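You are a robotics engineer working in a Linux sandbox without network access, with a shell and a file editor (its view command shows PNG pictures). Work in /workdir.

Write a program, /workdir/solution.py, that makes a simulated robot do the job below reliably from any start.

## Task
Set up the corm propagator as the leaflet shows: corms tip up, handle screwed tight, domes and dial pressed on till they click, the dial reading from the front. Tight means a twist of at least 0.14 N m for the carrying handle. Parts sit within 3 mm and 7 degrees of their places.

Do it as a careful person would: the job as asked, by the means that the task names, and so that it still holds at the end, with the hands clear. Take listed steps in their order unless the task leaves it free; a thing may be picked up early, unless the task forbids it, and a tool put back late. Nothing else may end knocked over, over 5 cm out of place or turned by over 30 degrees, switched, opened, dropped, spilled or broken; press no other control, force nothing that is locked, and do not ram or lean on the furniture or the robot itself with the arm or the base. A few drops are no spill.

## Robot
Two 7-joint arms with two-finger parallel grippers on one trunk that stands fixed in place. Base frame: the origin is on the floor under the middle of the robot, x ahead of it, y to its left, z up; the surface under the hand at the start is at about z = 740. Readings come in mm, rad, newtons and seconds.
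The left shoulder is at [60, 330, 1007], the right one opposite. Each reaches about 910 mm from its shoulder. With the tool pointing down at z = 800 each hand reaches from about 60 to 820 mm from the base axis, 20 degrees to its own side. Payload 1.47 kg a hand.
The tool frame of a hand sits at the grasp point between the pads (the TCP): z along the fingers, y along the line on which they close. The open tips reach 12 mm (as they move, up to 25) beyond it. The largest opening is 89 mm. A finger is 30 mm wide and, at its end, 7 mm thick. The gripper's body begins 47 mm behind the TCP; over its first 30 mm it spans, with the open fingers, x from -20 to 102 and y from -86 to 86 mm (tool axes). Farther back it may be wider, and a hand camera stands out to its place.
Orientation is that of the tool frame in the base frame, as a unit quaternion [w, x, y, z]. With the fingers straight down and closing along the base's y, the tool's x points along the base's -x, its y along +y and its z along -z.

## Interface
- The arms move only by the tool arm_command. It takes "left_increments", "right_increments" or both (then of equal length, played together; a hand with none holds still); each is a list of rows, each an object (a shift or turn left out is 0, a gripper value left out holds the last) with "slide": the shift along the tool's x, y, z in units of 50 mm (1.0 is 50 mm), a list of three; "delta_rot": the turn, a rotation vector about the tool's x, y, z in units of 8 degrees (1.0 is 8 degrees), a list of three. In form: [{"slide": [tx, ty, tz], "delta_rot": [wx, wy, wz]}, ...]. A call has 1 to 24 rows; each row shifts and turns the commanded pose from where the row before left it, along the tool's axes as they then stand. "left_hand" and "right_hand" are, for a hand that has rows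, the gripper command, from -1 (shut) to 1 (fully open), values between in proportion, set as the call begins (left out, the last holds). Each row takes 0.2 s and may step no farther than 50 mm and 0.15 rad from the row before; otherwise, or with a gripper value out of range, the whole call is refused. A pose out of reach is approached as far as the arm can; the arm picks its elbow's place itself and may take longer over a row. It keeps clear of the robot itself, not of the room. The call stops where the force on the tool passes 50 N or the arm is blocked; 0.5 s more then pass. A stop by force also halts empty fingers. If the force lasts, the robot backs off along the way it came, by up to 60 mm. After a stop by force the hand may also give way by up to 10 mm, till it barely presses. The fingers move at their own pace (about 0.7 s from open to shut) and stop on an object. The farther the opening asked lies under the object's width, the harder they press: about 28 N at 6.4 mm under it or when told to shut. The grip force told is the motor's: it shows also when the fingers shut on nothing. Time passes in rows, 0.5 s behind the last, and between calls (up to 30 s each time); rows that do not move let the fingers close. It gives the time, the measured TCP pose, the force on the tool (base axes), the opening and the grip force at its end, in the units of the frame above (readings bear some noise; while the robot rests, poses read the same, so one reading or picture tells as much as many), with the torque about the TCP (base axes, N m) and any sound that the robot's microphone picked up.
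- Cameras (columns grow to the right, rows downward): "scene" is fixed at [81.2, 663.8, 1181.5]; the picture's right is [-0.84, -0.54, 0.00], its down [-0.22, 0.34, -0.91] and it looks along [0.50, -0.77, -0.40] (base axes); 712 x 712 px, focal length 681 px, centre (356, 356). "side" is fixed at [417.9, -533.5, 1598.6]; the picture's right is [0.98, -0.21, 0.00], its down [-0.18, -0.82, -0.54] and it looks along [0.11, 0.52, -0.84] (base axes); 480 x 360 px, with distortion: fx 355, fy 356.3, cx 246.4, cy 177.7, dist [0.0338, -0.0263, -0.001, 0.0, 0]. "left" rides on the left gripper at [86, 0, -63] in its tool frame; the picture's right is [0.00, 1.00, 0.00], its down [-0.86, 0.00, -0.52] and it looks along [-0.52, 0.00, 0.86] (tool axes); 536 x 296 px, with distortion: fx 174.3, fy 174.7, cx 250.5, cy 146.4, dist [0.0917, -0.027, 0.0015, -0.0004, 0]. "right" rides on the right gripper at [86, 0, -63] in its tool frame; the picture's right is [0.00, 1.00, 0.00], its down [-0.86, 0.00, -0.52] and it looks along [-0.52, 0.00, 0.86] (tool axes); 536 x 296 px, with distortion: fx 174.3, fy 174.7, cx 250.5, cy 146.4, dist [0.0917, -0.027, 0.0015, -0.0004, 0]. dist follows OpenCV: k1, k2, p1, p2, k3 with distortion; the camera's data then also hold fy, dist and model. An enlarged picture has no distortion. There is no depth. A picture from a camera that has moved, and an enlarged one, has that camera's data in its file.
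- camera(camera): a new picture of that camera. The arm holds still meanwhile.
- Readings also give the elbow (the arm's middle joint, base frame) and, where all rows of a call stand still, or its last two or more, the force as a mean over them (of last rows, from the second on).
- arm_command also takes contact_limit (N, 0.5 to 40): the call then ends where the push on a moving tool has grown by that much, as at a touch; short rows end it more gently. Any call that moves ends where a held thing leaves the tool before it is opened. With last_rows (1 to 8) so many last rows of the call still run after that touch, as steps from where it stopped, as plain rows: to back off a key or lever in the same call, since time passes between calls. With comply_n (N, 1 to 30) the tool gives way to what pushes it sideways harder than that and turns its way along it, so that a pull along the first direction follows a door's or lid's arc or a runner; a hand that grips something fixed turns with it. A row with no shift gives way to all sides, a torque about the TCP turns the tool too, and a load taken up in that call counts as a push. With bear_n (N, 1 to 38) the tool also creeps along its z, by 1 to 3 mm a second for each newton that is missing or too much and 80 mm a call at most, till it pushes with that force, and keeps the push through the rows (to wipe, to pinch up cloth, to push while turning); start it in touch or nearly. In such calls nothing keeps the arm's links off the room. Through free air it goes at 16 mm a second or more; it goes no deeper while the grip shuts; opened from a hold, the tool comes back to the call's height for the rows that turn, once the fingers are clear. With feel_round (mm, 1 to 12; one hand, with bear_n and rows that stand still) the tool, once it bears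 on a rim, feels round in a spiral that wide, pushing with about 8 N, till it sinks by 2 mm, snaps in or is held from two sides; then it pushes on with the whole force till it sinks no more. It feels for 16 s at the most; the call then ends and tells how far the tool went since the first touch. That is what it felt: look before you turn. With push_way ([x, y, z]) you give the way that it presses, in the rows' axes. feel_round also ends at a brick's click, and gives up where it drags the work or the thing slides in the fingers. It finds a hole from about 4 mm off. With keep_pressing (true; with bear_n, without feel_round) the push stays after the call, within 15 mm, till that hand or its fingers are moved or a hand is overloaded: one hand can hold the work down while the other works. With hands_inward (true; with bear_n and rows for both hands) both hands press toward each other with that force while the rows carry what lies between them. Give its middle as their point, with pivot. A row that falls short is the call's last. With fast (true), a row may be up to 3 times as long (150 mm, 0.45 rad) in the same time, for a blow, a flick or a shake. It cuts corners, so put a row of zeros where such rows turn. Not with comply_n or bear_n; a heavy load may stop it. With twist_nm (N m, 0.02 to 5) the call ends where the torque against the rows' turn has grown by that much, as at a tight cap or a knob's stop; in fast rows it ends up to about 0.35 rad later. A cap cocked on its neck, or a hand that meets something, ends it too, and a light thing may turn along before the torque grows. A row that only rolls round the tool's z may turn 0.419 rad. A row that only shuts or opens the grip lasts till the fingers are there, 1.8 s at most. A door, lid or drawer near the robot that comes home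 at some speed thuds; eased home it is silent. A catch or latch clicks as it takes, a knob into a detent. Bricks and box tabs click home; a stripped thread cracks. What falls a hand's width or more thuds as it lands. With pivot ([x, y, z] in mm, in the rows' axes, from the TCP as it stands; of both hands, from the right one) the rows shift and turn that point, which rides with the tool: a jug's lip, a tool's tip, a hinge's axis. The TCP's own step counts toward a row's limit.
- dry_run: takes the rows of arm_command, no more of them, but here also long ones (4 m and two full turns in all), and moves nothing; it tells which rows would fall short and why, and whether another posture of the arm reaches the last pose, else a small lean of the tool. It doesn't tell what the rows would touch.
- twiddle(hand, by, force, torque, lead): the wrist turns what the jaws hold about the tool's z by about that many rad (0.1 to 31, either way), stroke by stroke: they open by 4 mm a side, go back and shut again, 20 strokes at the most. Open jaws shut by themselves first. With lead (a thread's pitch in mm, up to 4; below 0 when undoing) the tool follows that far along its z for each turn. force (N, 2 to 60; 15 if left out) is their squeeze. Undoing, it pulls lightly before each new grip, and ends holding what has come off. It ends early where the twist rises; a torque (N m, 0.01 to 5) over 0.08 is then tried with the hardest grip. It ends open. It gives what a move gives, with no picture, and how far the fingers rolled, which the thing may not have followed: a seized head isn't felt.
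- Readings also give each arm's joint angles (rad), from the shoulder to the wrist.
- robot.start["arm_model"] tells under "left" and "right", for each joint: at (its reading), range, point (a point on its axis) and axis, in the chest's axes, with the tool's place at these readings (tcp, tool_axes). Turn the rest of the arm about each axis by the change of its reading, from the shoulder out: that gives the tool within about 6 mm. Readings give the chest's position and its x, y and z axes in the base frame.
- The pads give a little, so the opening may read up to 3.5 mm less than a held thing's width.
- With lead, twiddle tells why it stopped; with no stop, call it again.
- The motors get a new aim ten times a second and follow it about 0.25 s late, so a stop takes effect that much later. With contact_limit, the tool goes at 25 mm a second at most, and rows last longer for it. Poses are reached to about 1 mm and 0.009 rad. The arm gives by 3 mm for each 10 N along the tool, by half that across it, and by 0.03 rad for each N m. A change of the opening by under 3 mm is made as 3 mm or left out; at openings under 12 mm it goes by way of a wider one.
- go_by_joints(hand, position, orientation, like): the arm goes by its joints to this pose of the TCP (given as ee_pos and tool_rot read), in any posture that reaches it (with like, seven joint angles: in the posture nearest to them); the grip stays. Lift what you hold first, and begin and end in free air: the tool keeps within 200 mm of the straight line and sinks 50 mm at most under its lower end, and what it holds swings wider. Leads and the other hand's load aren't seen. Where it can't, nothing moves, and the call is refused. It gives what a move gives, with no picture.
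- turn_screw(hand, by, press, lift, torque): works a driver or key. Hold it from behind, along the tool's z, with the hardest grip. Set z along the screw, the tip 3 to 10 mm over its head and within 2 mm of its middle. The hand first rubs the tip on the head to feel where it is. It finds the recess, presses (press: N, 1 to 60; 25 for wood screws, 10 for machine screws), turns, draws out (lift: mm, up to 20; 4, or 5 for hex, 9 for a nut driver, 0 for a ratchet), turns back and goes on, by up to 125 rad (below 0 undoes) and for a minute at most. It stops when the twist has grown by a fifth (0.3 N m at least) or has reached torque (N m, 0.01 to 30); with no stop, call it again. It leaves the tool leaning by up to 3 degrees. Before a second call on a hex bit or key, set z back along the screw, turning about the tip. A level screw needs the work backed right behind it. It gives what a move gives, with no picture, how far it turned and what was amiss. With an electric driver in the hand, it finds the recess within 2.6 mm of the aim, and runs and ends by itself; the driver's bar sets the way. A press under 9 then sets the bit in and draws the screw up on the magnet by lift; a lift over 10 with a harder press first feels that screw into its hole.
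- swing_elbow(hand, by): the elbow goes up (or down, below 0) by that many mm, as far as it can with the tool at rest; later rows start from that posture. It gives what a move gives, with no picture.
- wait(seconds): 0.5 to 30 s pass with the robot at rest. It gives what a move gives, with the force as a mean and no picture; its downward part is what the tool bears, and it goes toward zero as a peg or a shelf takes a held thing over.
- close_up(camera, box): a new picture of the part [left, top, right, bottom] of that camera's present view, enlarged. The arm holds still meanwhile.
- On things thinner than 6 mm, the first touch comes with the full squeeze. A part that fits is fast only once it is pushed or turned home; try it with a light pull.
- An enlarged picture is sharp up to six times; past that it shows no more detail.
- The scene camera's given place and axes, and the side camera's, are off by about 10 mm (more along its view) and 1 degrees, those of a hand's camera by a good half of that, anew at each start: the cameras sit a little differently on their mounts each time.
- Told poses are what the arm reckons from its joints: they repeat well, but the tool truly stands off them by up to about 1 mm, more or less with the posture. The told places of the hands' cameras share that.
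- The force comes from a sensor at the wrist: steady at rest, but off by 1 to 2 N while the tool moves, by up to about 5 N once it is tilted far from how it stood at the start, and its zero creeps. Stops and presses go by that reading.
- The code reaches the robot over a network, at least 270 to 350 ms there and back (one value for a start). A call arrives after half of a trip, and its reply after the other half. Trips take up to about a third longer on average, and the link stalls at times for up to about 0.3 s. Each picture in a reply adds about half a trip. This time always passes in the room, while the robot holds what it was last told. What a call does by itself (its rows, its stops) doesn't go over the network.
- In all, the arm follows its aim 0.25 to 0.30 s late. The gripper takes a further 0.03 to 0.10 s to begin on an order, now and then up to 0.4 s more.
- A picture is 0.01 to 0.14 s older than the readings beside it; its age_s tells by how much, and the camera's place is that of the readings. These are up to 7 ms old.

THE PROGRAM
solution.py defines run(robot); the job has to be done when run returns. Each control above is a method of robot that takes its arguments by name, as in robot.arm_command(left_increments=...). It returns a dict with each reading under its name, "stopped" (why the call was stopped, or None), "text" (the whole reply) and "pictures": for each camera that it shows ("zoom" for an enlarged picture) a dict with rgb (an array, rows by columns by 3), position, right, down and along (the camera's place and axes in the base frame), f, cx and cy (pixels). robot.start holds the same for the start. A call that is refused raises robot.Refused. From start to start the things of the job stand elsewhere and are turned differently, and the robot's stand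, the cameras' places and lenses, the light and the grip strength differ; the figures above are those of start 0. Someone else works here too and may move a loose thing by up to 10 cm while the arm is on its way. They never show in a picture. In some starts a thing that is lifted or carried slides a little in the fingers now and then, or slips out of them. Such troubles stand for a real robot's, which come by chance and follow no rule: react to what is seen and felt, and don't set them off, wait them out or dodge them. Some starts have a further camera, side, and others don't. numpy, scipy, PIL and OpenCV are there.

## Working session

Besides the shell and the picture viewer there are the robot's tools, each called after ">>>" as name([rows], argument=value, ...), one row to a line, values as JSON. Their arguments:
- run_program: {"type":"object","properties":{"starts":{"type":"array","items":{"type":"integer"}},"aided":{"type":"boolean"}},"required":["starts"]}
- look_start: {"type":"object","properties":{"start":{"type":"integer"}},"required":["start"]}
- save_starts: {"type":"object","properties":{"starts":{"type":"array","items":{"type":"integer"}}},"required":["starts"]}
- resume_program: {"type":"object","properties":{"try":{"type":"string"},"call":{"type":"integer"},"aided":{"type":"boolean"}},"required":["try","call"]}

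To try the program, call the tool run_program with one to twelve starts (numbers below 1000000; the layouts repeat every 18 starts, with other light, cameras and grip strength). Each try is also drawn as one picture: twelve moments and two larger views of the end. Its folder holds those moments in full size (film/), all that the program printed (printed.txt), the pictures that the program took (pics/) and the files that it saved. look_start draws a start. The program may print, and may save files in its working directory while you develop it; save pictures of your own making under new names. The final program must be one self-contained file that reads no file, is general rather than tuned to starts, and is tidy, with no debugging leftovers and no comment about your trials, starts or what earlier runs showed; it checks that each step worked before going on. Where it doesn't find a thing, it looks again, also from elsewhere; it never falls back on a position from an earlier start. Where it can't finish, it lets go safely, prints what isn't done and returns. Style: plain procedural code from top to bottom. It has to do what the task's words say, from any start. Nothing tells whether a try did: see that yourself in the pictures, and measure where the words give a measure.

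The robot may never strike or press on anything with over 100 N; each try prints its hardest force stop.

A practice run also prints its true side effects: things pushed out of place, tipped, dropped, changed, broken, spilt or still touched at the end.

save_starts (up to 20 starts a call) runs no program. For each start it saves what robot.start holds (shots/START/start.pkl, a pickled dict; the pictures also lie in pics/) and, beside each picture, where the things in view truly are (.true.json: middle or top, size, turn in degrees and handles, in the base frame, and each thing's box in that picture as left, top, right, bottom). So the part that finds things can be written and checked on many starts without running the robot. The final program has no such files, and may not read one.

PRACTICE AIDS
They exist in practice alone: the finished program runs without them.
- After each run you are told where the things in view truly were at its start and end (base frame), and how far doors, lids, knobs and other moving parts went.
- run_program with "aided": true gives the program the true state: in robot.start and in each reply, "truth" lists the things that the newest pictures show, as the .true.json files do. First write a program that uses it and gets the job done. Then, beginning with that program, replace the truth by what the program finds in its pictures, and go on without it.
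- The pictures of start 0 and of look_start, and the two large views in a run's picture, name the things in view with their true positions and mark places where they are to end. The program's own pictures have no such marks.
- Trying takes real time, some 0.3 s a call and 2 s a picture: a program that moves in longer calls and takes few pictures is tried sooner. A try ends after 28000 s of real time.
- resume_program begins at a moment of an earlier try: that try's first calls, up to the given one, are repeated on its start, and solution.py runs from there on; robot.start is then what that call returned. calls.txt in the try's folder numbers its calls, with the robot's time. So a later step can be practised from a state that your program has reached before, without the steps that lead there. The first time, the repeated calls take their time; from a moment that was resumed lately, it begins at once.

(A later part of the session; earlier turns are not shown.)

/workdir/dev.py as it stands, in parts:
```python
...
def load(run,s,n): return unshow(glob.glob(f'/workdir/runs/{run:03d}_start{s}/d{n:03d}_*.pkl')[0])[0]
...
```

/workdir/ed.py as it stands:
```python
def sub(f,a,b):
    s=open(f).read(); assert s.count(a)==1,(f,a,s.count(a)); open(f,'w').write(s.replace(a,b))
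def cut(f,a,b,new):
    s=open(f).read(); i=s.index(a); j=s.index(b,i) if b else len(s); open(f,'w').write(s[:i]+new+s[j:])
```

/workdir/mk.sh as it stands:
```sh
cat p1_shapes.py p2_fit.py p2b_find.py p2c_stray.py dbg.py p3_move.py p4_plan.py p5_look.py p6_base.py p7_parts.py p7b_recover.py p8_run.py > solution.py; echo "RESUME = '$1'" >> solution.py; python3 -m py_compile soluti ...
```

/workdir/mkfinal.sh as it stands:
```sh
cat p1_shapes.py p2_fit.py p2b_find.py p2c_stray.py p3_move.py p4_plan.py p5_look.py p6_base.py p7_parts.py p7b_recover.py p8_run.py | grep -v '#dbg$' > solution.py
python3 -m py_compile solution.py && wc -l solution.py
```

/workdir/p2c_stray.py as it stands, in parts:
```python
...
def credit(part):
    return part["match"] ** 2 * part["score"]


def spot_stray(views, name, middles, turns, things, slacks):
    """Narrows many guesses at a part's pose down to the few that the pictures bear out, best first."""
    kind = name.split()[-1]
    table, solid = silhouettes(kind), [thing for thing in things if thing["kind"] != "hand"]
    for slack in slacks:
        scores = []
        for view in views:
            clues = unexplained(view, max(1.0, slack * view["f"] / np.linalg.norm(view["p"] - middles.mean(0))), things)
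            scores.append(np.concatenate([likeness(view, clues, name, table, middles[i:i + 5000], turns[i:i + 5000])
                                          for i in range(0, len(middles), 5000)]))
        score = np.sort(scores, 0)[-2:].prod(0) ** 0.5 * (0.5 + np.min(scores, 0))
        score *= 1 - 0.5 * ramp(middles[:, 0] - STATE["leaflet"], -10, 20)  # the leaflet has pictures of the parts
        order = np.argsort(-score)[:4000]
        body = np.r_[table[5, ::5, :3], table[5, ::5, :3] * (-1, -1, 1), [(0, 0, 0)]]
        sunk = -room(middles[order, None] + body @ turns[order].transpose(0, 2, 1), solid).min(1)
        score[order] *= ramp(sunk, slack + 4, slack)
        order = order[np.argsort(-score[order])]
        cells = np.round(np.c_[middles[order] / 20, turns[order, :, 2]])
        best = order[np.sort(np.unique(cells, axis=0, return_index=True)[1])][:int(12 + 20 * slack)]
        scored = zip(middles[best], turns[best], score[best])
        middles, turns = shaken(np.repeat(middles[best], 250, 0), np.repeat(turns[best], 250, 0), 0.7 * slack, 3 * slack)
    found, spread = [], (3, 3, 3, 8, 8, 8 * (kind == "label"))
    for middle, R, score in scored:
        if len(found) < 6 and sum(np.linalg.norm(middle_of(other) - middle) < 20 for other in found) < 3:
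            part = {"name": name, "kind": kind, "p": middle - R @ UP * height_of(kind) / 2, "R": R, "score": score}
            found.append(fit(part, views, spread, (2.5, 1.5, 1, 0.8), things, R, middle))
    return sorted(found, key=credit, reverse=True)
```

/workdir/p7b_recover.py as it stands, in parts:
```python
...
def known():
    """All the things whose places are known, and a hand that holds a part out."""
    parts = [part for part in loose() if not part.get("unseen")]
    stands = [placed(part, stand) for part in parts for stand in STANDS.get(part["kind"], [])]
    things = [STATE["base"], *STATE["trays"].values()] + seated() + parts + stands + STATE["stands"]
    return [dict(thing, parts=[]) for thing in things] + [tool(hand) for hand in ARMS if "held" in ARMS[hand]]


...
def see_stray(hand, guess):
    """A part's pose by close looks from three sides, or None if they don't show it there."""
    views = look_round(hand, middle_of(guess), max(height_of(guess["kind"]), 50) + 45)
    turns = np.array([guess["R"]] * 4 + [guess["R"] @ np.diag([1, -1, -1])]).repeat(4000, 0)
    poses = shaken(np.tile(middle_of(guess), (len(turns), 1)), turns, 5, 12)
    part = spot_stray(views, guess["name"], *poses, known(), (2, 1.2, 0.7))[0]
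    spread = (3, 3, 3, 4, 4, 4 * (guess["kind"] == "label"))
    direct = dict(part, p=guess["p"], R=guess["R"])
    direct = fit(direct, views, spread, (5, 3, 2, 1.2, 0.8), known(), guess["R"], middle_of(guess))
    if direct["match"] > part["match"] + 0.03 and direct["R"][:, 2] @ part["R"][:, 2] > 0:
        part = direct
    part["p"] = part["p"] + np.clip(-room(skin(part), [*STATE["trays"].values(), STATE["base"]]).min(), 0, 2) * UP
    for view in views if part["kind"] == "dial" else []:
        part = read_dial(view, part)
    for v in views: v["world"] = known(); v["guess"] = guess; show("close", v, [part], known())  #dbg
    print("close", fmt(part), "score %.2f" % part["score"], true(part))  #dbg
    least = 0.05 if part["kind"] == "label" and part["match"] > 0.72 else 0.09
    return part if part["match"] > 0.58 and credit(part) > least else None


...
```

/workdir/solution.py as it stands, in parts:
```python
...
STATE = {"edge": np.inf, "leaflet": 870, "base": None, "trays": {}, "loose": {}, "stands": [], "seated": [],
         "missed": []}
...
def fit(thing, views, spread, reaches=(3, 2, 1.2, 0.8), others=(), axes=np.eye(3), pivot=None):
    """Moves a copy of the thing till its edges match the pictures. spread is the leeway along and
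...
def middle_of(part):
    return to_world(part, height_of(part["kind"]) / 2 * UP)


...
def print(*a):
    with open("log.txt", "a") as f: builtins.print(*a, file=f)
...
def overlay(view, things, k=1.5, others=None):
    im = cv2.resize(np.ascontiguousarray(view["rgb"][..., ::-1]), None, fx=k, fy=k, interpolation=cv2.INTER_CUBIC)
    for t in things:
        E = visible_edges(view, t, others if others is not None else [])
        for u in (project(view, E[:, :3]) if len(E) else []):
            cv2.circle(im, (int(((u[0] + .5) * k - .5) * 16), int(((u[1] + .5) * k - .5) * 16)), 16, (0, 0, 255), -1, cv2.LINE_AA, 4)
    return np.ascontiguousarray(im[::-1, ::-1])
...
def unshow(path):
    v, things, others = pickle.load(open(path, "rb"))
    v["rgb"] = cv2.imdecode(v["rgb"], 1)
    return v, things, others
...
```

```bash
cd /workdir && grep -v -E "^   (travel|swing)" runs/063_start1011/log.txt | cut -c1-200 | sed -n 22,140p; cat p2b_find.py
```

```text
close label [563.76, 78.05, 747.45] yaw -94.97 lean 63.75 match 0.36/351 score 0.09 
close label [554.75, 62.71, 778.24] yaw 92.25 lean 46.28 match 0.38/355 score 0.05 
wide [([512.0, -285.0, 789.0], 151, 0.06, 0.65), ([512.0, -285.0, 791.0], 149, 0.06, 0.62), ([518.0, -283.0, 788.0], 111, 0.06, 0.55)]
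wide [([448.0, 177.0, 749.0], 72, 0.68, 0.87), ([448.0, 176.0, 748.0], 72, 0.68, 0.82), ([448.0, 177.0, 748.0], 74, 0.58, 0.87)]
close label [425.84, 167.71, 742.31] yaw -70.60 lean 72.07 match 0.92/421 score 0.81 
stray plan {'p': [431.0, 169.7, 766.4], 'width': 12.2, 'gap': 21.2, 'way': 'side', 'yaw': 21.1, 'tilt': 2.9, 'slant': 75.0, 'spare': 4, 'skew': 0.0, 'hand': 'right', 'merit': 11.0}
   shut 1523.5 [431.6, 169.9, 766.5] e [0.6, 0.2, 0.1] yaw 21.1 F [-0.9, 1.3, 0.1] T [-0.2, -0.15, -0.01] gap 12.0 28.2 j3,7 0.387 -2.323  []
   lift label load -0.30 1525.2 [431.9, 170.1, 774.4] e [0.9, 0.4, 0.0] yaw 21.1 F [-0.7, 1.3, -0.1] T [-0.2, -0.12, -0.03] gap 12.0 27.7 j3,7 0.393 -2.327  []
   lift label load -0.10 1527.2 [431.7, 170.0, 796.2] e [0.7, 0.3, -0.2] yaw 21.1 F [-0.7, 1.3, -0.3] T [-0.19, -0.12, -0.03] gap 12.0 28.1 j3,7 0.41 -2.337  []
route [[431, 170, 945], [464, 157, 945], [497, 144, 945], [530, 131, 945], [552, 113, 945], [561, 90, 945], [570, 67, 945], [579, 44, 945], [589, 22, 945], [598, -1, 945], [607, -24, 945], [605, -52, 
   held out 1544.6 [562.9, -149.9, 943.5] e [1.7, -0.8, -1.5] yaw -270.0 F [-0.2, 1.2, 0.5] T [-0.1, -0.02, -0.01] gap 12.0 27.6 j3,7 -0.379 0.733  []
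close label [562.1, -153.4, 963.69] yaw 13.00 lean 141.02 match 0.53/166 score 0.28 
close label [552.25, -152.47, 975.8] yaw 11.28 lean 133.71 match 0.53/306 score 0.26 
close label [560.02, -154.04, 965.96] yaw 13.92 lean 140.75 match 0.60/180 score 0.27 
stray plan {'merit': -30}
put down [ 640. -345.  789.] 315 0 24.632723134768085
route [[561, -149, 945], [568, -167, 945], [575, -185, 945], [583, -203, 945], [590, -220, 945], [597, -238, 945], [604, -256, 945], [611, -274, 945], [618, -292, 945], [625, -310, 945], [633, -328, 9
   put down 1634.9 [640.9, -345.3, 769.9] e [0.0, 0.0, 0.0] yaw -45.1 F [-0.3, 1.6, 0.4] T [-0.24, -0.09, -0.01] gap 12.0 27.9 j3,7 -0.117 -2.45 stopped in row 16 (right hand): the force on the tool c
===== black label [-100.   42.   16.] 1638.5
wide [([652.0, -357.0, 744.0], 87, 0.47, 0.84), ([652.0, -357.0, 744.0], 85, 0.41, 0.87), ([652.0, -358.0, 747.0], 96, 0.34, 0.75)]
close label [635.31, -340.39, 742.31] yaw 46.02 lean 87.62 match 0.91/77 score 0.71 
stray plan {'p': [653.3, -357.7, 764.9], 'width': 32.0, 'gap': 41.0, 'way': 'any', 'yaw': -44.0, 'tilt': 0, 'spare': 4, 'skew': 0.0, 'hand': 'right', 'merit': 0.7}
   bumped 2.5 1713.9 [653.9, -357.6, 767.4] e [0.0, 0.0, 0.0] yaw -43.9 F [-0.7, 1.9, 0.8] T [-0.29, -0.12, -0.01] gap 41.2 0.0 j3,7 0.164 -2.33 stopped in row 12 (right hand): the force on the tool c
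   shut 1717.4 [654.0, -357.9, 768.2] e [0.1, -0.3, 0.4] yaw -43.9 F [-0.9, 0.4, 2.5] T [-0.3, -0.07, 0.0] gap 32.0 27.6 j3,7 0.164 -2.33  []
   lift label load 0.00 1719.0 [653.8, -357.9, 775.8] e [-0.1, -0.3, 0.0] yaw -43.9 F [-0.7, 1.9, 0.3] T [-0.3, -0.12, -0.01] gap 32.0 28.3 j3,7 0.168 -2.334  []
   lift label load 0.10 1721.0 [653.8, -357.8, 797.9] e [-0.1, -0.2, 0.1] yaw -43.9 F [-0.7, 1.6, 0.2] T [-0.26, -0.11, -0.01] gap 32.0 27.9 j3,7 0.176 -2.337  []
put down [ 610. -405.  791.] 315 0 24.628138247969567
route [[654, -358, 801], [621, -394, 801]]
   put down 1729.9 [610.3, -405.5, 768.2] e [0.0, 0.0, 0.0] yaw -44.8 F [-0.7, 1.8, 0.7] T [-0.29, -0.13, -0.01] gap 32.0 28.3 j3,7 0.164 -2.405 stopped in row 19 (right hand): the force on the tool c
===== black label [-100.   42.   16.] 1733.6
wide [([609.0, -406.0, 743.0], 93, 0.44, 0.84), ([609.0, -406.0, 745.0], 89, 0.45, 0.71), ([608.0, -404.0, 748.0], 98, 0.35, 0.81)]
close label [590.49, -386.29, 746.14] yaw -134.41 lean 90.70 match 0.94/251 score 0.87 
stray plan {'p': [595.7, -391.4, 768.0], 'width': 12.0, 'gap': 21.0, 'way': 'side', 'yaw': -44.4, 'tilt': -0.7, 'slant': 90.0, 'spare': 4, 'skew': 0.0, 'hand': 'right', 'merit': 11.3}
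   bumped 0.9 1808.4 [595.5, -391.8, 768.9] e [0.0, 0.0, 0.0] yaw -44.5 F [-0.7, 1.7, 0.9] T [-0.3, -0.08, 0.0] gap 20.8 0.4 j3,7 0.103 -2.438 stopped in row 13 (right hand): the force on the tool cha
   shut 1811.6 [595.6, -391.8, 768.9] e [0.1, 0.0, -0.4] yaw -44.5 F [-0.6, 1.8, 0.4] T [-0.27, -0.09, 0.0] gap 12.0 28.2 j3,7 0.103 -2.438  []
   lift label load 0.20 1813.3 [595.7, -391.8, 777.4] e [0.2, 0.0, 0.1] yaw -44.5 F [-0.4, 1.7, 0.3] T [-0.26, -0.07, 0.0] gap 12.0 27.3 j3,7 0.106 -2.44  []
   lift label load 0.20 1815.4 [595.3, -391.8, 799.2] e [-0.2, 0.0, -0.1] yaw -44.5 F [-0.6, 1.9, 0.3] T [-0.29, -0.09, 0.01] gap 12.0 28.1 j3,7 0.112 -2.443  []
route [[596, -392, 945], [592, -370, 945], [589, -348, 945], [586, -326, 945], [583, -304, 945], [580, -281, 945], [577, -259, 945], [574, -237, 945], [571, -215, 945], [567, -193, 945], [564, -171, 9
===== black label [-100.   42.   16.] 1828.1
wide [([519.0, -199.0, 740.0], 90, 0.38, 0.89), ([518.0, -199.0, 748.0], 66, 0.2, 0.72), ([519.0, -197.0, 751.0], 57, 0.19, 0.64)]
close label [518.89, -173.41, 740.87] yaw 1.45 lean 89.27 match 0.94/384 score 0.66 
stray plan {'p': [519.8, -208.4, 762.7], 'width': 32.0, 'gap': 41.0, 'way': 'any', 'yaw': -88.5, 'tilt': 0, 'spare': 4, 'skew': 0.1, 'hand': 'right', 'merit': 1.2}
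   shut 1905.2 [520.0, -208.3, 764.7] e [0.2, 0.1, 2.0] yaw -88.5 F [-1.7, 1.5, 5.2] T [-0.31, -0.01, 0.0] gap 32.0 28.0 j3,7 -0.033 -1.351  []
   lift label load 0.10 1906.8 [519.3, -208.5, 770.6] e [-0.5, -0.1, -0.1] yaw -88.5 F [-0.5, 1.6, 0.4] T [-0.25, -0.07, 0.0] gap 32.0 28.0 j3,7 -0.033 -1.349  []
   lift label load 0.10 1909.1 [519.6, -208.2, 792.9] e [-0.2, 0.2, 0.2] yaw -88.5 F [-0.5, 1.7, 0.4] T [-0.26, -0.08, 0.01] gap 32.0 28.1 j3,7 -0.031 -1.346  []
put down [ 640. -375.  789.] 315 0 24.628138247969567
route [[520, -208, 807], [587, -214, 800], [620, -245, 800], [646, -281, 800], [651, -331, 799]]
   put down 1920.2 [640.3, -375.4, 768.3] e [0.0, 0.0, 0.0] yaw -45.2 F [-0.4, 1.9, 1.2] T [-0.29, -0.08, 0.01] gap 32.0 28.1 j3,7 0.045 -2.405 stopped in row 18 (right hand): the force on the tool ch
===== black label [-100.   42.   16.] 1923.8
wide [([632.0, -369.0, 744.0], 89, 0.47, 0.87), ([634.0, -370.0, 744.0], 89, 0.45, 0.67), ([632.0, -369.0, 747.0], 97, 0.37, 0.73)]
close label [615.06, -350.67, 745.8] yaw 45.07 lean 90.31 match 0.91/219 score 0.78 
stray plan {'p': [620.1, -355.7, 767.7], 'width': 12.0, 'gap': 21.0, 'way': 'side', 'yaw': -44.9, 'tilt': -0.3, 'slant': 90.0, 'spare': 4, 'skew': 0.0, 'hand': 'right', 'merit': 11.1}
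   shut 2003.7 [620.7, -355.2, 768.7] e [0.6, 0.5, 1.0] yaw -44.9 F [0.3, 1.4, 3.4] T [-0.36, -0.03, 0.01] gap 12.0 27.7 j3,7 0.066 -2.368  []
   lift label load 0.10 2005.4 [620.0, -355.6, 774.7] e [-0.1, 0.1, -1.0] yaw -44.9 F [0.1, 2.2, 0.7] T [-0.34, 0.01, -0.01] gap 12.0 27.9 j3,7 0.07 -2.37  []
   lift label load 0.10 2007.5 [620.0, -355.9, 797.4] e [-0.1, -0.2, -0.3] yaw -44.9 F [-0.1, 2.1, 0.7] T [-0.32, -0.01, 0.0] gap 12.0 27.3 j3,7 0.075 -2.372  []
route [[620, -356, 945], [615, -337, 945], [609, -318, 945], [604, -299, 945], [599, -281, 945], [593, -262, 945], [588, -243, 945], [583, -224, 945], [577, -205, 945], [572, -187, 945], [567, -168, 9
   held out 2023.2 [561.3, -149.2, 944.5] e [0.1, -0.1, -0.5] yaw -270.0 F [0.2, 1.9, 1.2] T [-0.19, 0.0, 0.05] gap 12.0 28.3 j3,7 -0.087 0.628  []
close label [563.15, -125.38, 937.28] yaw -178.94 lean 1.83 match 0.57/282 score 0.26 
close label [563.51, -122.9, 935.35] yaw -179.77 lean 0.98 match 0.61/321 score 0.21 
close label [558.42, -121.42, 944.65] yaw -179.37 lean 1.82 match 0.61/361 score 0.15 
put down [ 640. -405.  788.] 315 0 24.632723134768085
route [[561, -149, 945], [568, -172, 945], [576, -196, 945], [583, -219, 945], [590, -242, 945], [597, -266, 945], [604, -289, 945], [611, -312, 945], [619, -335, 945], [626, -359, 945], [633, -382, 9
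   put down 2115.7 [640.1, -404.7, 771.1] e [0.0, 0.0, 0.0] yaw -45.4 F [-0.2, 2.3, 1.0] T [-0.36, -0.02, 0.0] gap 12.0 28.0 j3,7 0.066 -2.445 stopped in row 17 (right hand): the force on the tool cha
===== black label [-100.   42.   16.] 2119.2
wide [([651.0, -418.0, 744.0], 87, 0.4, 0.83), ([654.0, -420.0, 743.0], 90, 0.43, 0.74), ([651.0, -417.0, 748.0], 83, 0.34, 0.74)]
close label [635.41, -399.9, 744.7] yaw -135.01 lean 90.43 match 0.86/290 score 0.85 
stray plan {'p': [640.5, -405.0, 766.6], 'width': 12.0, 'gap': 21.0, 'way': 'side', 'yaw': -45.0, 'tilt': -0.4, 'slant': 90.0, 'spare': 4, 'skew': 0.0, 'hand': 'right', 'merit': 9.7}
   bumped 2.2 2192.6 [640.1, -404.4, 768.8] e [0.0, 0.0, 0.0] yaw -44.8 F [0.0, 2.2, 1.7] T [-0.39, 0.04, 0.0] gap 20.8 0.4 j3,7 0.216 -2.377 stopped in row 13 (right hand): the force on the tool chan
   shut 2195.6 [640.2, -404.3, 768.7] e [0.1, 0.1, -0.5] yaw -44.8 F [0.1, 2.3, 0.9] T [-0.37, 0.02, 0.0] gap 12.0 27.8 j3,7 0.216 -2.377  []
   lift label load 0.10 2197.2 [640.4, -404.5, 777.4] e [0.3, -0.1, 0.2] yaw -44.8 F [0.0, 2.2, 0.8] T [-0.36, 0.0, -0.01] gap 12.0 28.3 j3,7 0.222 -2.379  []
   lift label load 0.00 2199.3 [640.7, -404.6, 799.2] e [0.6, -0.2, 0.0] yaw -44.8 F [-0.1, 2.2, 0.9] T [-0.35, -0.02, -0.01] gap 12.0 28.1 j3,7 0.23 -2.386  []
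route [[640, -404, 945], [633, -381, 945], [626, -358, 945], [619, -335, 945], [611, -312, 945], [604, -288, 945], [597, -265, 945], [590, -242, 945], [583, -219, 945], [576, -196, 945], [568, -172, 9
   held out 2215.1 [560.2, -149.1, 944.4] e [-1.0, 0.0, -0.6] yaw -270.0 F [0.3, 2.0, 1.4] T [-0.23, 0.0, 0.06] gap 12.0 27.9 j3,7 0.089 0.635  []
close label [560.6, -125.32, 937.77] yaw -1.45 lean 0.24 match 0.91/263 score 0.25 
stray plan {'way': 'top', 'p': [559.5, -125.1, 999.3], 'yaw': 178.6, 'tilt': -14.9, 'slant': -15, 'spin': 180.0, 'width': 2.9, 'gap': 15.9, 'spare': 1, 'skew': 0.0, 'goal_yaw': -90.7, 'hand': 'left', 
   shut 2255.0 [560.3, -125.6, 999.4] e [0.8, -0.5, 0.1] yaw 178.6 F [-0.8, 0.2, 1.4] T [-0.01, -0.07, 0.02] gap 2.9 24.9 j3,7 -0.199 0.775  []
   taken over 2256.6 [560.3, -125.6, 999.4] e [0.8, -0.5, 0.1] yaw 178.6 F [-0.8, 0.2, 1.2] T [-0.01, -0.06, 0.01] gap 2.9 24.9 j3,7 -0.199 0.775  []
route [[560, -125, 999], [573, -85, 999], [587, -44, 999], [601, -4, 999], [615, 36, 999]]
see base [576.5, -48.69, 739.34] yaw -90.62 lean 0.00 match 0.81/195 moved [0.3 0.4 0. ]
carried label [620.41, 51.04, 786.71] yaw -91.00 lean 0.31 match 0.99/16  [0.2 0.  0. ] 
near base [576.53, -48.72, 739.33] yaw -90.62 lean 0.00 match 0.69/53 off [ 0. -0. -0.] 
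   lower [-0.2 -0.  -0. ] 2298.8 [619.3, 50.6, 817.6] e [0.0, 0.0, 0.0] yaw 269.8 F [-0.9, -0.1, 2.0] T [-0.03, -0.14, -0.02] gap 2.9 25.1 j3,7 -0.48 2.011 stopped in row 21 (left hand): the force on 
DONE black label label [619.91, 50.43, 755.01] yaw -89.97 lean 2.52 match 0.97/92 off [ 0.3 -0.4 -0.3] twist -0.7 True 
CHECKPOINT 15 2304.1
Stopped: dev stop
Not done: white label, black label, white label


# ---------------------------------------------------------------- finding things
def ramp(value, low, high):
    return np.clip((value - low) / (high - low), 0, 1)


def evidence(view, slack):
    """Pictures that tell how clear an edge of each of eight directions is within 'slack' pixels,
    and how well each pixel fits a few colours."""
    rgb = cv2.GaussianBlur(view["rgb"].astype(np.float32), (0, 0), 0.8)
    image = cv2.GaussianBlur(np.log(rgb + 12), (0, 0), max(0.7, slack / 3))
    dv, du = np.gradient(image, axis=(0, 1))
    across = [np.sqrt(((du * np.cos(a) + dv * np.sin(a)) ** 2).mean(2)) for a in np.arange(8) * np.pi / 8]
    kernel = cv2.getStructuringElement(cv2.MORPH_ELLIPSE, (2 * round(slack) + 1,) * 2)
    edges = []
    for k in range(8):
        clear = ramp((across[k] - 1.5 * across[k - 4]) * max(1.5, slack / 2), 0.01, 0.06).astype(np.float32)
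        edges.append((cv2.dilate(clear, kernel) + cv2.GaussianBlur(clear, (0, 0), slack / 2)) / 2)
    red, green, blue = np.moveaxis((rgb + 1) / view["white"], 2, 0)
    light = np.maximum(red, np.maximum(green, blue))
    light /= np.median(light)
    around = cv2.medianBlur(np.clip(100 * light, 1, 255).astype(np.uint8), 2 * round(view["f"] / 10) + 1)
    detail = np.abs(np.log(light / cv2.GaussianBlur(light, (0, 0), view["f"] / 120)))
    detail = cv2.GaussianBlur(detail, (0, 0), view["f"] / 120)
    tint = np.stack([np.log(red / green), np.log(green / blue)], -1)
    colours = {"green": ramp(green / np.maximum(red, blue), 0.96, 1.12),
               "pale": ramp(np.linalg.norm(tint, axis=-1), 0.32, 0.2) * ramp(light, 0.7, 0.95),
               "glassy": ramp(tint[..., 0], -0.03, -0.07) * ramp(tint[..., 1], 0.05, 0) * ramp(light, 0.65, 0.85),
               "dark": ramp(light, 0.75, 0.5),
               "black": ramp(light, 0.95, 0.65) * ramp(100 * light / around, 1.15, 0.85),
               "lettered": ramp(detail, 0.04, 0.1),
               "boldly lettered": ramp(detail, 0.07, 0.25),
               "wood": ramp(tint[..., 1], 0.08, 0.17) * ramp(tint[..., 0], -0.06, 0.03),
               "gold": ndimage.maximum_filter(ramp(tint[..., 1], 0.35, 0.55), round(view["f"] / 16)),
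               "brown": ramp(np.linalg.norm(tint - (0.15, 0.1), axis=-1), 0.14, 0.07),
               "purple": ramp(tint[..., 1], -0.15, -0.28)}
    return np.array(edges), colours


def sample(image, uv, layer=None):
    height, width = image.shape[-2:]
    u, v = np.rint(uv[..., 0]).astype(int), np.rint(uv[..., 1]).astype(int)
    inside = (u >= 0) & (v >= 0) & (u < width) & (v < height)
    u, v = u * inside, v * inside
    return (image[v, u] if layer is None else image[layer, v, u]) * inside


def edge_score(view, edges, P, directions):
    """How well each set of edge samples lies on edges of the picture."""
    uv = project(view, P)
    way = project(view, P + directions) - uv
    layer = np.rint(np.arctan2(-way[..., 0], way[..., 1]) * 8 / np.pi).astype(int) % 8
    return sample(edges, uv, layer).mean(1)


def search(view, name, middle, half, step, turns, count):
    """The best few places for a thing on a grid round 'middle', going by its edges and colours."""
    kind = name.split()[-1]
    edges, colours = evidence(view, max(1.0, 0.6 * step * view["f"] / np.linalg.norm(view["p"] - middle)))
    xs, ys = (np.arange(-h, h + 1, step) for h in half)
    grid = middle + np.stack(np.broadcast_arrays(xs[:, None], ys[None], 0.0), -1).reshape(-1, 3)
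    facing = np.zeros(len(grid))
    if kind in PROFILES:
        facing = np.angle(((grid - view["p"]) @ (1, 1j, 0)) / ((middle - view["p"]) @ (1, 1j, 0)))
    spin = Rot.from_rotvec(facing[:, None] * UP).as_matrix().transpose(0, 2, 1)
    scores = []
    for R in turns:
        thing = {"kind": kind, "p": middle, "R": R, "rough": True}
        E = visible_edges(dict(view, hands=[]), thing, [], clip=False)
        E = E[::max(1, len(E) // 70)]
        score = edge_score(view, edges, grid[:, None] + (E[:, :3] - middle) @ spin, E[:, 3:6] @ spin)
        for colour, wanted, P in MARKS[name]:
            share = sample(colours[colour], project(view, grid[:, None] + np.dot(P, R.T) @ spin)).mean(1)
            score *= 0.2 + 0.8 * (share if wanted else 1 - share)
        scores.append(score)
    best, which = np.max(scores, 0), np.argmax(scores, 0)
    found = []
    for _ in range(count):
        i = best.argmax()
        found.append({"name": name, "kind": kind, "p": grid[i], "R": turns[which[i]], "score": best[i]})
        best = best * (np.linalg.norm(grid - grid[i], axis=1) > 20)
    return found


def read_dial(view, dial):
    """The dial, turned as its red needle shows, unless an earlier look showed the needle more clearly.
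    The needle stands 46.5 degrees to the right of the face's top."""
    angles = np.arange(0, 360, 2.0)
    spokes = np.array([[turn(a) @ (r, 0, 17.4) for r in np.arange(3, 10.5, 0.5)] for a in angles])
    uv = project(view, to_world(dial, spokes))
    red, green, blue = (sample(view["rgb"][..., k], uv) / view["white"][k] + 1 for k in range(3))
    redness = np.log(2 * red / (green + blue)).mean(1)
    redness = np.maximum(redness - (np.median(redness) + redness.max()) / 2, 0)
    if redness.max() < dial.get("needle", 0):
        return dial
    needle = np.degrees(np.angle(redness @ np.exp(1j * np.radians(angles))))
    return dict(dial, R=dial["R"] @ turn(needle - 43.5), needle=redness.max())


def table_edge(view, tray):
    """The x of the table's front edge: the first clear change of colour before the tray."""
    front = to_world(tray, [(-TRAY[0], -TRAY[1], 0), (-TRAY[0], TRAY[1], 0)])[:, 0].min()
    xs = front - np.arange(10, 80.0)
    strip = np.stack(np.broadcast_arrays(xs[:, None], tray["p"][1] + np.arange(-100, 100, 4), TABLE), -1)
    uv = project(view, strip)
    colour = np.log(np.median([sample(view["rgb"][..., k], uv) for k in range(3)], 2) + 5.0)
    tint = ndimage.gaussian_filter1d(colour - colour.mean(0), 2, order=1)
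    change = np.linalg.norm(tint, axis=0) * in_picture(view, uv).all(1)
    return xs[change.argmax()] if change.max() > 0.012 else front - 20
```

```bash
cd /workdir && sh mk.sh >/dev/null; cp solution.py /tmp/w/solution.py; cd /tmp/w; cat > t30.py <<'E'
import glob,time,sys,os
exec(open('solution.py').read())
import builtins; print=builtins.print
from multiprocessing import Pool
STATE["leaflet"]=800
# all close triples in which a hand holds the part out
cases=[]
for d in sorted(glob.glob('/workdir/runs/0[4-6]*')):
    fs=sorted(glob.glob(d+'/d*_close.pkl'))
    i=0
    while i+2<len(fs):
        try:
            v,t,o=pickle.load(open(fs[i],'rb'))
        except Exception as e:
            i+=3; continue
        if 'guess' in v and v['guess']['p'][2]>860: cases.append((fs[i:i+3],v['guess'],t[0]))
        i+=3
for c,g,p in cases: print(c[0][14:], g.get('name'), 'off', (middle_of(p)-middle_of(g)).round(1), 'ang %.0f'%np.degrees(np.arccos(np.clip(g['R'][:,2]@p['R'][:,2],-1,1))), 'm %.2f s %.2f'%(p['match'],p['score']))
pickle.dump(cases,open('cases3.pkl','wb'))
E
python3 t30.py
```

```text
040_start38/d033_close.pkl black label off [-0.4 -1.5 -2. ] ang 5 m 0.66 s 0.23
040_start38/d050_close.pkl white label off [-0.   0.8 -0.4] ang 1 m 0.97 s 0.23
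040_start38/d064_close.pkl black label off [ 1.2  1.1 -2.4] ang 1 m 0.84 s 0.46
040_start38/d084_close.pkl white label off [-0.2  2.3 -2.3] ang 1 m 1.00 s 0.19
041_start40/d030_close.pkl handle off [0.6 1.1 0.8] ang 1 m 0.94 s 0.47
041_start40/d033_close.pkl handle off [0.1 1.2 0.3] ang 0 m 0.97 s 0.56
041_start40/d036_close.pkl handle off [-0.4  1.4  0.8] ang 0 m 0.95 s 0.51
041_start40/d045_close.pkl handle off [0.1 0.7 0.8] ang 0 m 0.95 s 0.38
041_start40/d048_close.pkl handle off [-0.2  0.5  1. ] ang 0 m 0.93 s 0.47
041_start40/d051_close.pkl handle off [0.5 0.3 1. ] ang 0 m 0.93 s 0.38
041_start40/d060_close.pkl handle off [0.1 0.7 0.6] ang 0 m 0.90 s 0.47
041_start40/d063_close.pkl handle off [0.1 0.6 1. ] ang 0 m 0.93 s 0.48
041_start40/d066_close.pkl handle off [0.4 0.6 0.5] ang 0 m 0.92 s 0.56
041_start40/d075_close.pkl handle off [0.4 1.1 0.5] ang 0 m 0.94 s 0.53
041_start40/d078_close.pkl handle off [-0.6  1.5  0.7] ang 0 m 0.88 s 0.48
041_start40/d081_close.pkl handle off [ 0.3  1.  -0.3] ang 0 m 0.97 s 0.43
041_start40/d090_close.pkl handle off [0.7 1.2 0.1] ang 1 m 0.96 s 0.43
041_start40/d093_close.pkl handle off [0.6 1.1 0.7] ang 1 m 0.97 s 0.47
041_start40/d096_close.pkl handle off [-0.1  1.2  1.5] ang 1 m 0.94 s 0.49
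041_start40/d105_close.pkl handle off [-0.1  1.8  0.6] ang 1 m 0.96 s 0.41
041_start40/d108_close.pkl handle off [-0.4  1.7  1.5] ang 1 m 0.94 s 0.47
041_start40/d111_close.pkl handle off [-0.2  1.6  0.9] ang 1 m 0.93 s 0.47
041_start40/d120_close.pkl handle off [-0.3  1.2  0.6] ang 0 m 0.88 s 0.45
041_start40/d123_close.pkl handle off [-0.2  1.   0.5] ang 0 m 0.98 s 0.46
041_start40/d126_close.pkl handle off [-0.6  1.1  1.3] ang 0 m 0.96 s 0.41
041_start42/d077_close.pkl cup off [-2.3  0.3  0.3] ang 0 m 0.99 s 0.67
041_start45/d060_close.pkl cup off [-0.7 -0.7 -1. ] ang 0 m 0.92 s 0.70
042_start43/d025_close.pkl dial off [-0.  -0.3 -1.4] ang 165 m 0.86 s 0.96
042_start43/d028_close.pkl dial off [ 0.5 -0.3 -2.2] ang 166 m 0.88 s 1.02
042_start43/d031_close.pkl dial off [ 0.6 -0.1 -2.4] ang 166 m 0.88 s 1.05
042_start43/d058_close.pkl dial off [ 0.8  0.1 -3.6] ang 166 m 0.82 s 0.93
042_start43/d061_close.pkl dial off [ 0.5  0.1 -2.8] ang 167 m 0.87 s 0.94
042_start43/d064_close.pkl dial off [ 0.2  0.1 -2.2] ang 167 m 0.89 s 0.96
044_start43/d013_close.pkl dial off [-0.5  0.1 -2.1] ang 1 m 0.93 s 0.84
046_start46/d090_close.pkl dark corm off [ 0.2 -2.5 -0.1] ang 2 m 0.86 s 0.25
050_start65/d073_close.pkl dark corm off [-0.7 -0.1  0.4] ang 3 m 0.97 s 0.33
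055_start60/d043_close.pkl dark corm off [-0.4  2.1 -1.4] ang 3 m 0.98 s 0.42
061_start1011/d042_close.pkl black label off [-0.4  1.5  2.6] ang 0 m 0.83 s 0.30
063_start1011/d040_close.pkl black label off [ 10.7 -13.8 -11. ] ang 141 m 0.53 s 0.28
063_start1011/d043_close.pkl black label off [ 0.5 -9.7  3.4] ang 134 m 0.53 s 0.26
063_start1011/d046_close.pkl black label off [  8.3 -14.3  -8.5] ang 141 m 0.60 s 0.27
063_start1011/d073_close.pkl black label off [ 1.   1.1 -0.2] ang 2 m 0.57 s 0.26
063_start1011/d076_close.pkl black label off [ 2.2  2.9 -2.3] ang 1 m 0.61 s 0.21
063_start1011/d079_close.pkl black label off [-3.1  5.4  7. ] ang 2 m 0.61 s 0.15
063_start1011/d088_close.pkl black label off [ 0.3 -0.2 -0.3] ang 0 m 0.91 s 0.25
```

```bash
cd /tmp/w; cat > t31.py <<'E'
import glob,time,sys,os
exec(open('solution.py').read())
import builtins; print=builtins.print
from multiprocessing import Pool
STATE["leaflet"]=800
cases=[c for c in pickle.load(open('cases3.pkl','rb')) if c[1]['kind']=='label']
def one(i):
    c,g,p=cases[i]
    vs=[unshow(f)[0] for f in c]; world=vs[0]["world"]
    for v in vs: v.pop("known",None)
    t=time.time()
    spread=(3,3,3,4,4,4)
    res=[]
    R=g["R"]
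    for shift in [(0,0,0),(0,3,0),(0,-3,0),(0,0,3),(0,0,-3),(3,0,0),(-3,0,0)]:
        f=fit(dict(g,p=g["p"]+R@shift),vs,spread,(3,2,1.2,0.8),world,R,middle_of(g)); res.append(f)
    f0=fit(g,vs,spread,(5,3,2,1.2,0.8),world,R,middle_of(g))
    out=c[0][14:40]+" old %.2f direct %.2f | "%(p["match"],f0["match"])+" ".join("%.2f%s"%(f["match"],((middle_of(f)-middle_of(g))@R).round(0).astype(int).tolist()) for f in res)+" t%.0f"%(time.time()-t)
    best=max(res,key=lambda f:f["match"])
    ims=[cv2.resize(overlay(v,[best],others=world),(480,400)) for v in vs]
    return out,np.hstack(ims)
rs=Pool(os.cpu_count()).map(one,range(len(cases)),1)
for r,_ in rs: print(r)
cv2.imwrite('/workdir/v/s.png',np.vstack([rs[i][1] for i in (5,8,10)]))
E
python3 t31.py
```

```text
040_start38/d033_close.pkl old 0.66 direct 0.66 | 0.66[-1, 1, -2] 0.66[-1, 3, 0] 0.55[-1, -3, -1] 0.64[0, 1, 1] 0.64[0, 1, -3] 0.62[2, -1, 0] 0.57[-5, 1, -1] t2
040_start38/d050_close.pkl old 0.97 direct 0.97 | 0.96[0, 1, 0] 0.63[0, 2, 0] 0.67[1, -4, -1] 0.97[0, 1, 0] 0.98[0, 1, 0] 0.94[0, 1, 0] 0.96[0, 1, 0] t2
040_start38/d064_close.pkl old 0.84 direct 0.86 | 0.85[2, -1, -3] 0.76[1, 1, -3] 0.74[2, -3, -2] 0.73[2, -1, 1] 0.78[1, 0, -3] 0.87[2, 0, 0] 0.58[-3, 1, 2] t2
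040_start38/d084_close.pkl old 1.00 direct 1.00 | 0.73[-2, 1, 1] 0.65[-1, 3, -1] 0.62[1, -2, -2] 0.74[-3, 1, 3] 0.72[0, 1, -3] 0.64[4, 0, 1] 0.75[-3, 1, 1] t2
061_start1011/d042_close.p old 0.83 direct 0.83 | 0.86[0, -1, 2] 0.53[-1, 2, 1] 0.61[-1, -2, -2] 0.67[2, -2, 5] 0.62[3, -1, 1] 0.61[4, -1, 2] 0.79[0, -1, 2] t2
063_start1011/d040_close.p old 0.53 direct 0.49 | 0.42[1, 0, -2] 0.76[1, 3, -1] 0.32[-3, -2, 1] 0.45[2, -1, 1] 0.47[0, 1, -3] 0.47[4, -1, -2] 0.41[-3, 0, -2] t2
063_start1011/d043_close.p old 0.53 direct 0.59 | 0.50[0, 1, -1] 0.85[0, 3, 0] 0.33[1, -2, 2] 0.46[0, 0, 3] 0.43[-1, 0, -2] 0.55[3, 0, -2] 0.46[-4, 0, -1] t2
063_start1011/d046_close.p old 0.60 direct 0.52 | 0.50[-1, 1, 0] 0.87[0, 3, 0] 0.34[2, -2, 2] 0.48[0, 0, 4] 0.46[0, 0, -3] 0.53[3, 0, -1] 0.45[-4, 0, 0] t2
063_start1011/d073_close.p old 0.57 direct 0.57 | 0.54[-1, 0, -1] 0.32[-1, 2, 2] 0.90[0, -3, 0] 0.51[-1, 0, 0] 0.53[0, -1, -2] 0.42[3, 0, -1] 0.53[-2, -1, -1] t2
063_start1011/d076_close.p old 0.61 direct 0.58 | 0.57[0, -1, -1] 0.35[1, 2, 1] 0.89[0, -3, 1] 0.55[-1, 0, 1] 0.58[0, -1, -1] 0.44[4, 0, -1] 0.59[-2, -1, 0] t2
063_start1011/d079_close.p old 0.61 direct 0.56 | 0.59[-1, 0, -2] 0.34[-1, 2, 2] 0.73[0, -3, 0] 0.55[-1, 0, 1] 0.56[0, 0, -2] 0.49[2, 1, -2] 0.58[-3, 0, -2] t2
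063_start1011/d088_close.p old 0.91 direct 0.91 | 0.90[0, 0, 0] 0.60[0, 3, -1] 0.55[1, -3, -1] 0.93[0, 0, 0] 0.89[0, 0, 0] 0.90[0, 0, 0] 0.90[0, 0, 0] t2
```

View /workdir/v/s.png

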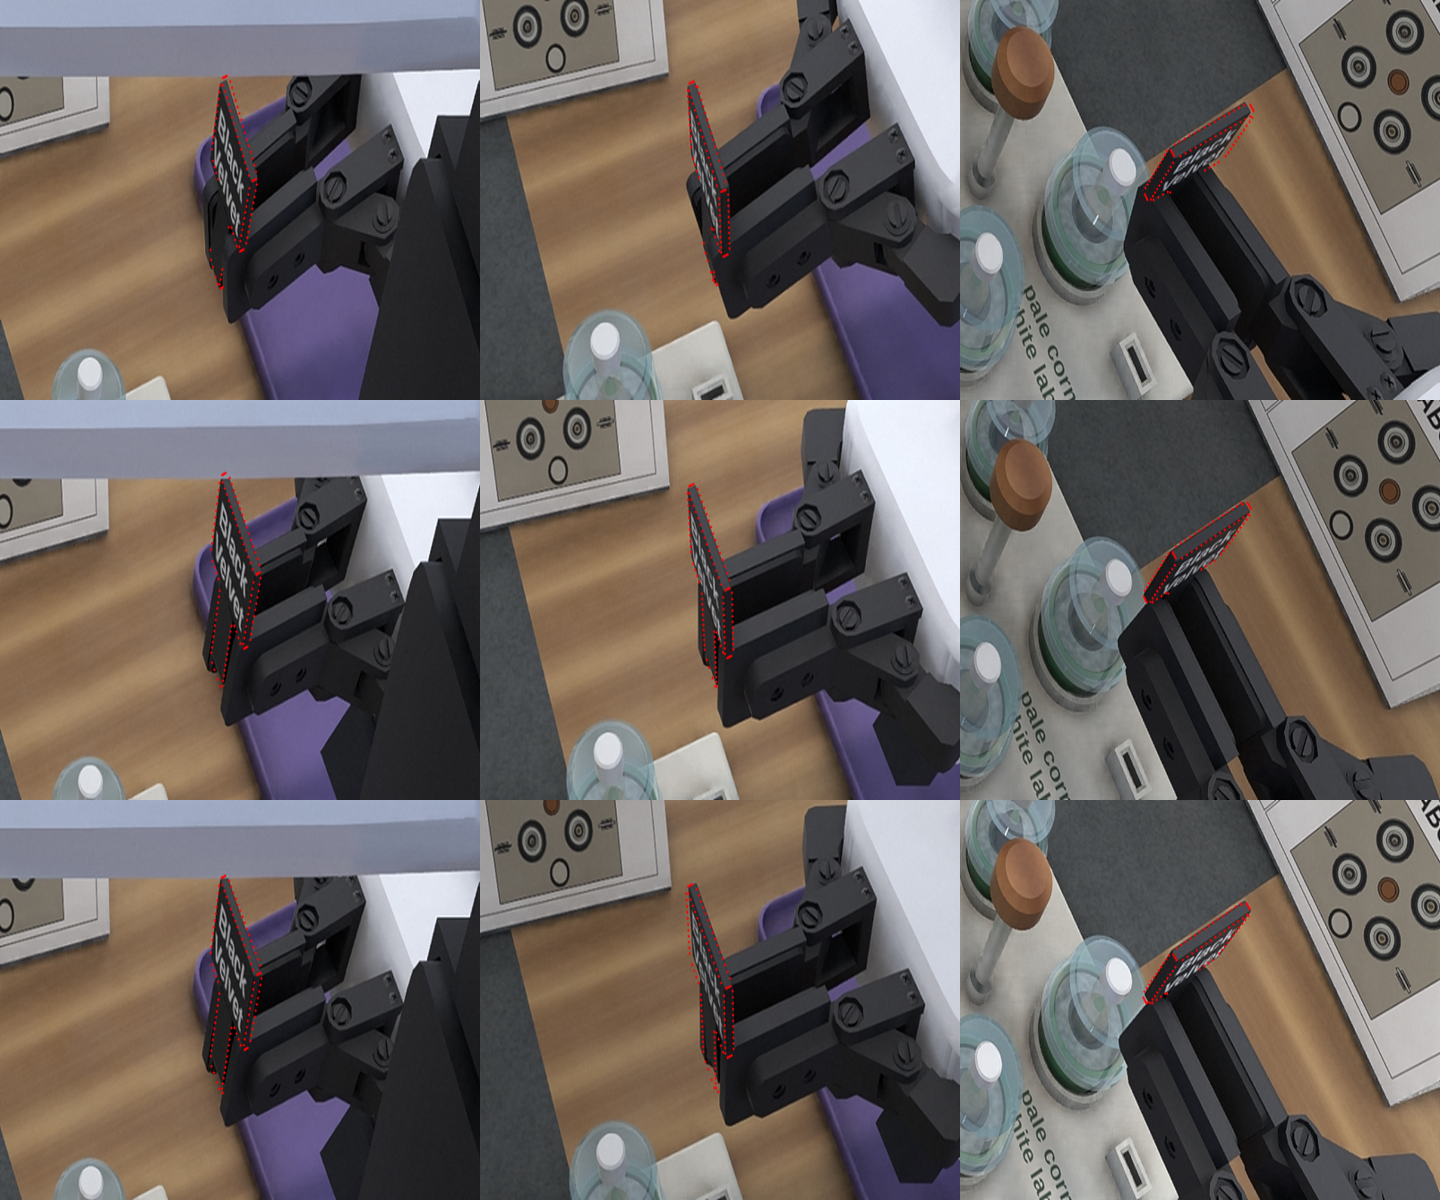

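```bash
cd /workdir && mkdir -p bak8 && cp p*_*.py bak8/ && python3 - <<'E'
from ed import *
sub('p2c_stray.py','''def spot_stray(views''','''def refit(part, guess, views, things):
    """The part, or a fit from the guess if that matches better. A label's one face is easily taken for the other."""
    flat = part["kind"] == "label"
    for side, reach in [(0, 5)] + [(-3, 3), (3, 3)] * flat:
        start = dict(part, p=guess["p"] + side * guess["R"][:, 1], R=guess["R"])
        other = fit(start, views, (3, 3, 3, 4, 4, 4 * flat), (reach, 3, 2, 1.2, 0.8), things, guess["R"], middle_of(start))
        if other["match"] > part["match"] + (0.03 if other["R"][:, 2] @ part["R"][:, 2] > 0 else 0.15):
            part = other
    return part


def spot_stray(views''')
sub('p7b_recover.py','''    part = spot_stray(views, guess["name"], *poses, known(), (2, 1.2, 0.7))[0]
    spread = (3, 3, 3, 4, 4, 4 * (guess["kind"] == "label"))
    direct = dict(part, p=guess["p"], R=guess["R"])
    direct = fit(direct, views, spread, (5, 3, 2, 1.2, 0.8), known(), guess["R"], middle_of(guess))
    if direct["match"] > part["match"] + 0.03 and direct["R"][:, 2] @ part["R"][:, 2] > 0:
        part = direct
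''','''    part = refit(spot_stray(views, guess["name"], *poses, known(), (2, 1.2, 0.7))[0], guess, views, known())
''')
E
sh mk.sh >/dev/null; cp solution.py /tmp/w/solution.py; cd /tmp/w; cat > t32.py <<'E'
import glob,time,sys,os
exec(open('solution.py').read())
import builtins; print=builtins.print
from multiprocessing import Pool
STATE["leaflet"]=800
cases=[]
for d in sorted(glob.glob('/workdir/runs/0[4-6]*')):
    fs=sorted(glob.glob(d+'/d*_close.pkl'))
    for i in range(0,len(fs)-2,3):
        v,t,o=pickle.load(open(fs[i],'rb'))
        if 'guess' in v and t[0]['kind']!='handle': cases.append((fs[i:i+3],v['guess'],t[0]))
def one(i):
    c,g,p=cases[i]
    vs=[unshow(f)[0] for f in c]; world=vs[0]["world"]
    f=refit(p,g,vs,world)
    def ok(q):
        least = 0.05 if q["kind"] == "label" and q["match"] > 0.72 else 0.09
        return q["match"]>0.58 and credit(q)>least
    if f is p: return None
    return c[0][14:38]+" %s old %.2f new %.2f s %.2f moved %s ang %.0f ok %s %s"%(p['name'],p["match"],f["match"],p["score"],(middle_of(f)-middle_of(p)).round(1),np.degrees(np.arccos(np.clip(f['R'][:,2]@p['R'][:,2],-1,1))),ok(p),ok(f))
print(len(cases))
for r in Pool(os.cpu_count()).map(one,range(len(cases)),1):
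    if r: print(r)
E
python3 t32.py
```

```text
146
040_start38/d006_close.p black label old 0.61 new 0.66 s 0.12 moved [-1.5 -1.1  0.3] ang 11 ok False False
040_start38/d015_close.p black label old 0.40 new 0.43 s 0.15 moved [3.1 6.4 5.8] ang 13 ok False False
040_start38/d061_close.p black label old 0.77 new 0.91 s 0.29 moved [-0.4  0.1 -0.9] ang 2 ok True True
063_start1011/d040_close black label old 0.53 new 0.81 s 0.28 moved [-9.4 17.  10.3] ang 139 ok False True
063_start1011/d043_close black label old 0.53 new 0.89 s 0.26 moved [-0.4 12.5 -3.3] ang 132 ok False True
063_start1011/d046_close black label old 0.60 new 0.87 s 0.27 moved [-8.4 17.3  8.7] ang 139 ok True True
063_start1011/d073_close black label old 0.57 new 0.90 s 0.26 moved [-0.8  1.9  0.2] ang 3 ok False True
063_start1011/d076_close black label old 0.61 new 0.89 s 0.21 moved [-2.6  0.3  2.8] ang 4 ok False True
063_start1011/d079_close black label old 0.61 new 0.76 s 0.15 moved [ 3.4 -2.4 -7.2] ang 1 ok False True
```

```bash
cd /workdir && sh mkfinal.sh && awk 'length>125' solution.py; grep -n -E "dbg|show\(|st\(hand|pickle|open\(|RESUME|checkpoint|true\(|fmt\(" solution.py; grep -n "print" solution.py; python3 -m pyflakes solution.py 2>&1 | head; cp solution.py final_064.py
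```

```text
1881 solution.py
729:def lost(hand):
752:        if reply["stopped"] or "out of reach" in reply["text"] or lost(hand):
927:        return not move(hand, p, yaw, tilt, gap)["stopped"] and not lost(hand)
941:            if reply["stopped"] or lost(hand):
1251:    return "held" in ARMS[hand] and not lost(hand)
1805:        fell_at_seat = lost(hand) and np.linalg.norm((to_local(STATE["base"], carried(hand)["p"]) - seat["p"])[:2]) < 30
1821:        print("A %s clicked home, but the picture doesn't show it straight." % seat["name"])
1874:        print("All parts are fitted.")
1876:        print("Stopped:", trouble)
1877:        print("Not done:", ", ".join(seat["name"] for seat in todo if not is_seated(seat["kind"], seat["p"])))
1881:        print("The hands couldn't be parked:", trouble)
python3.13: No module named pyflakes
```

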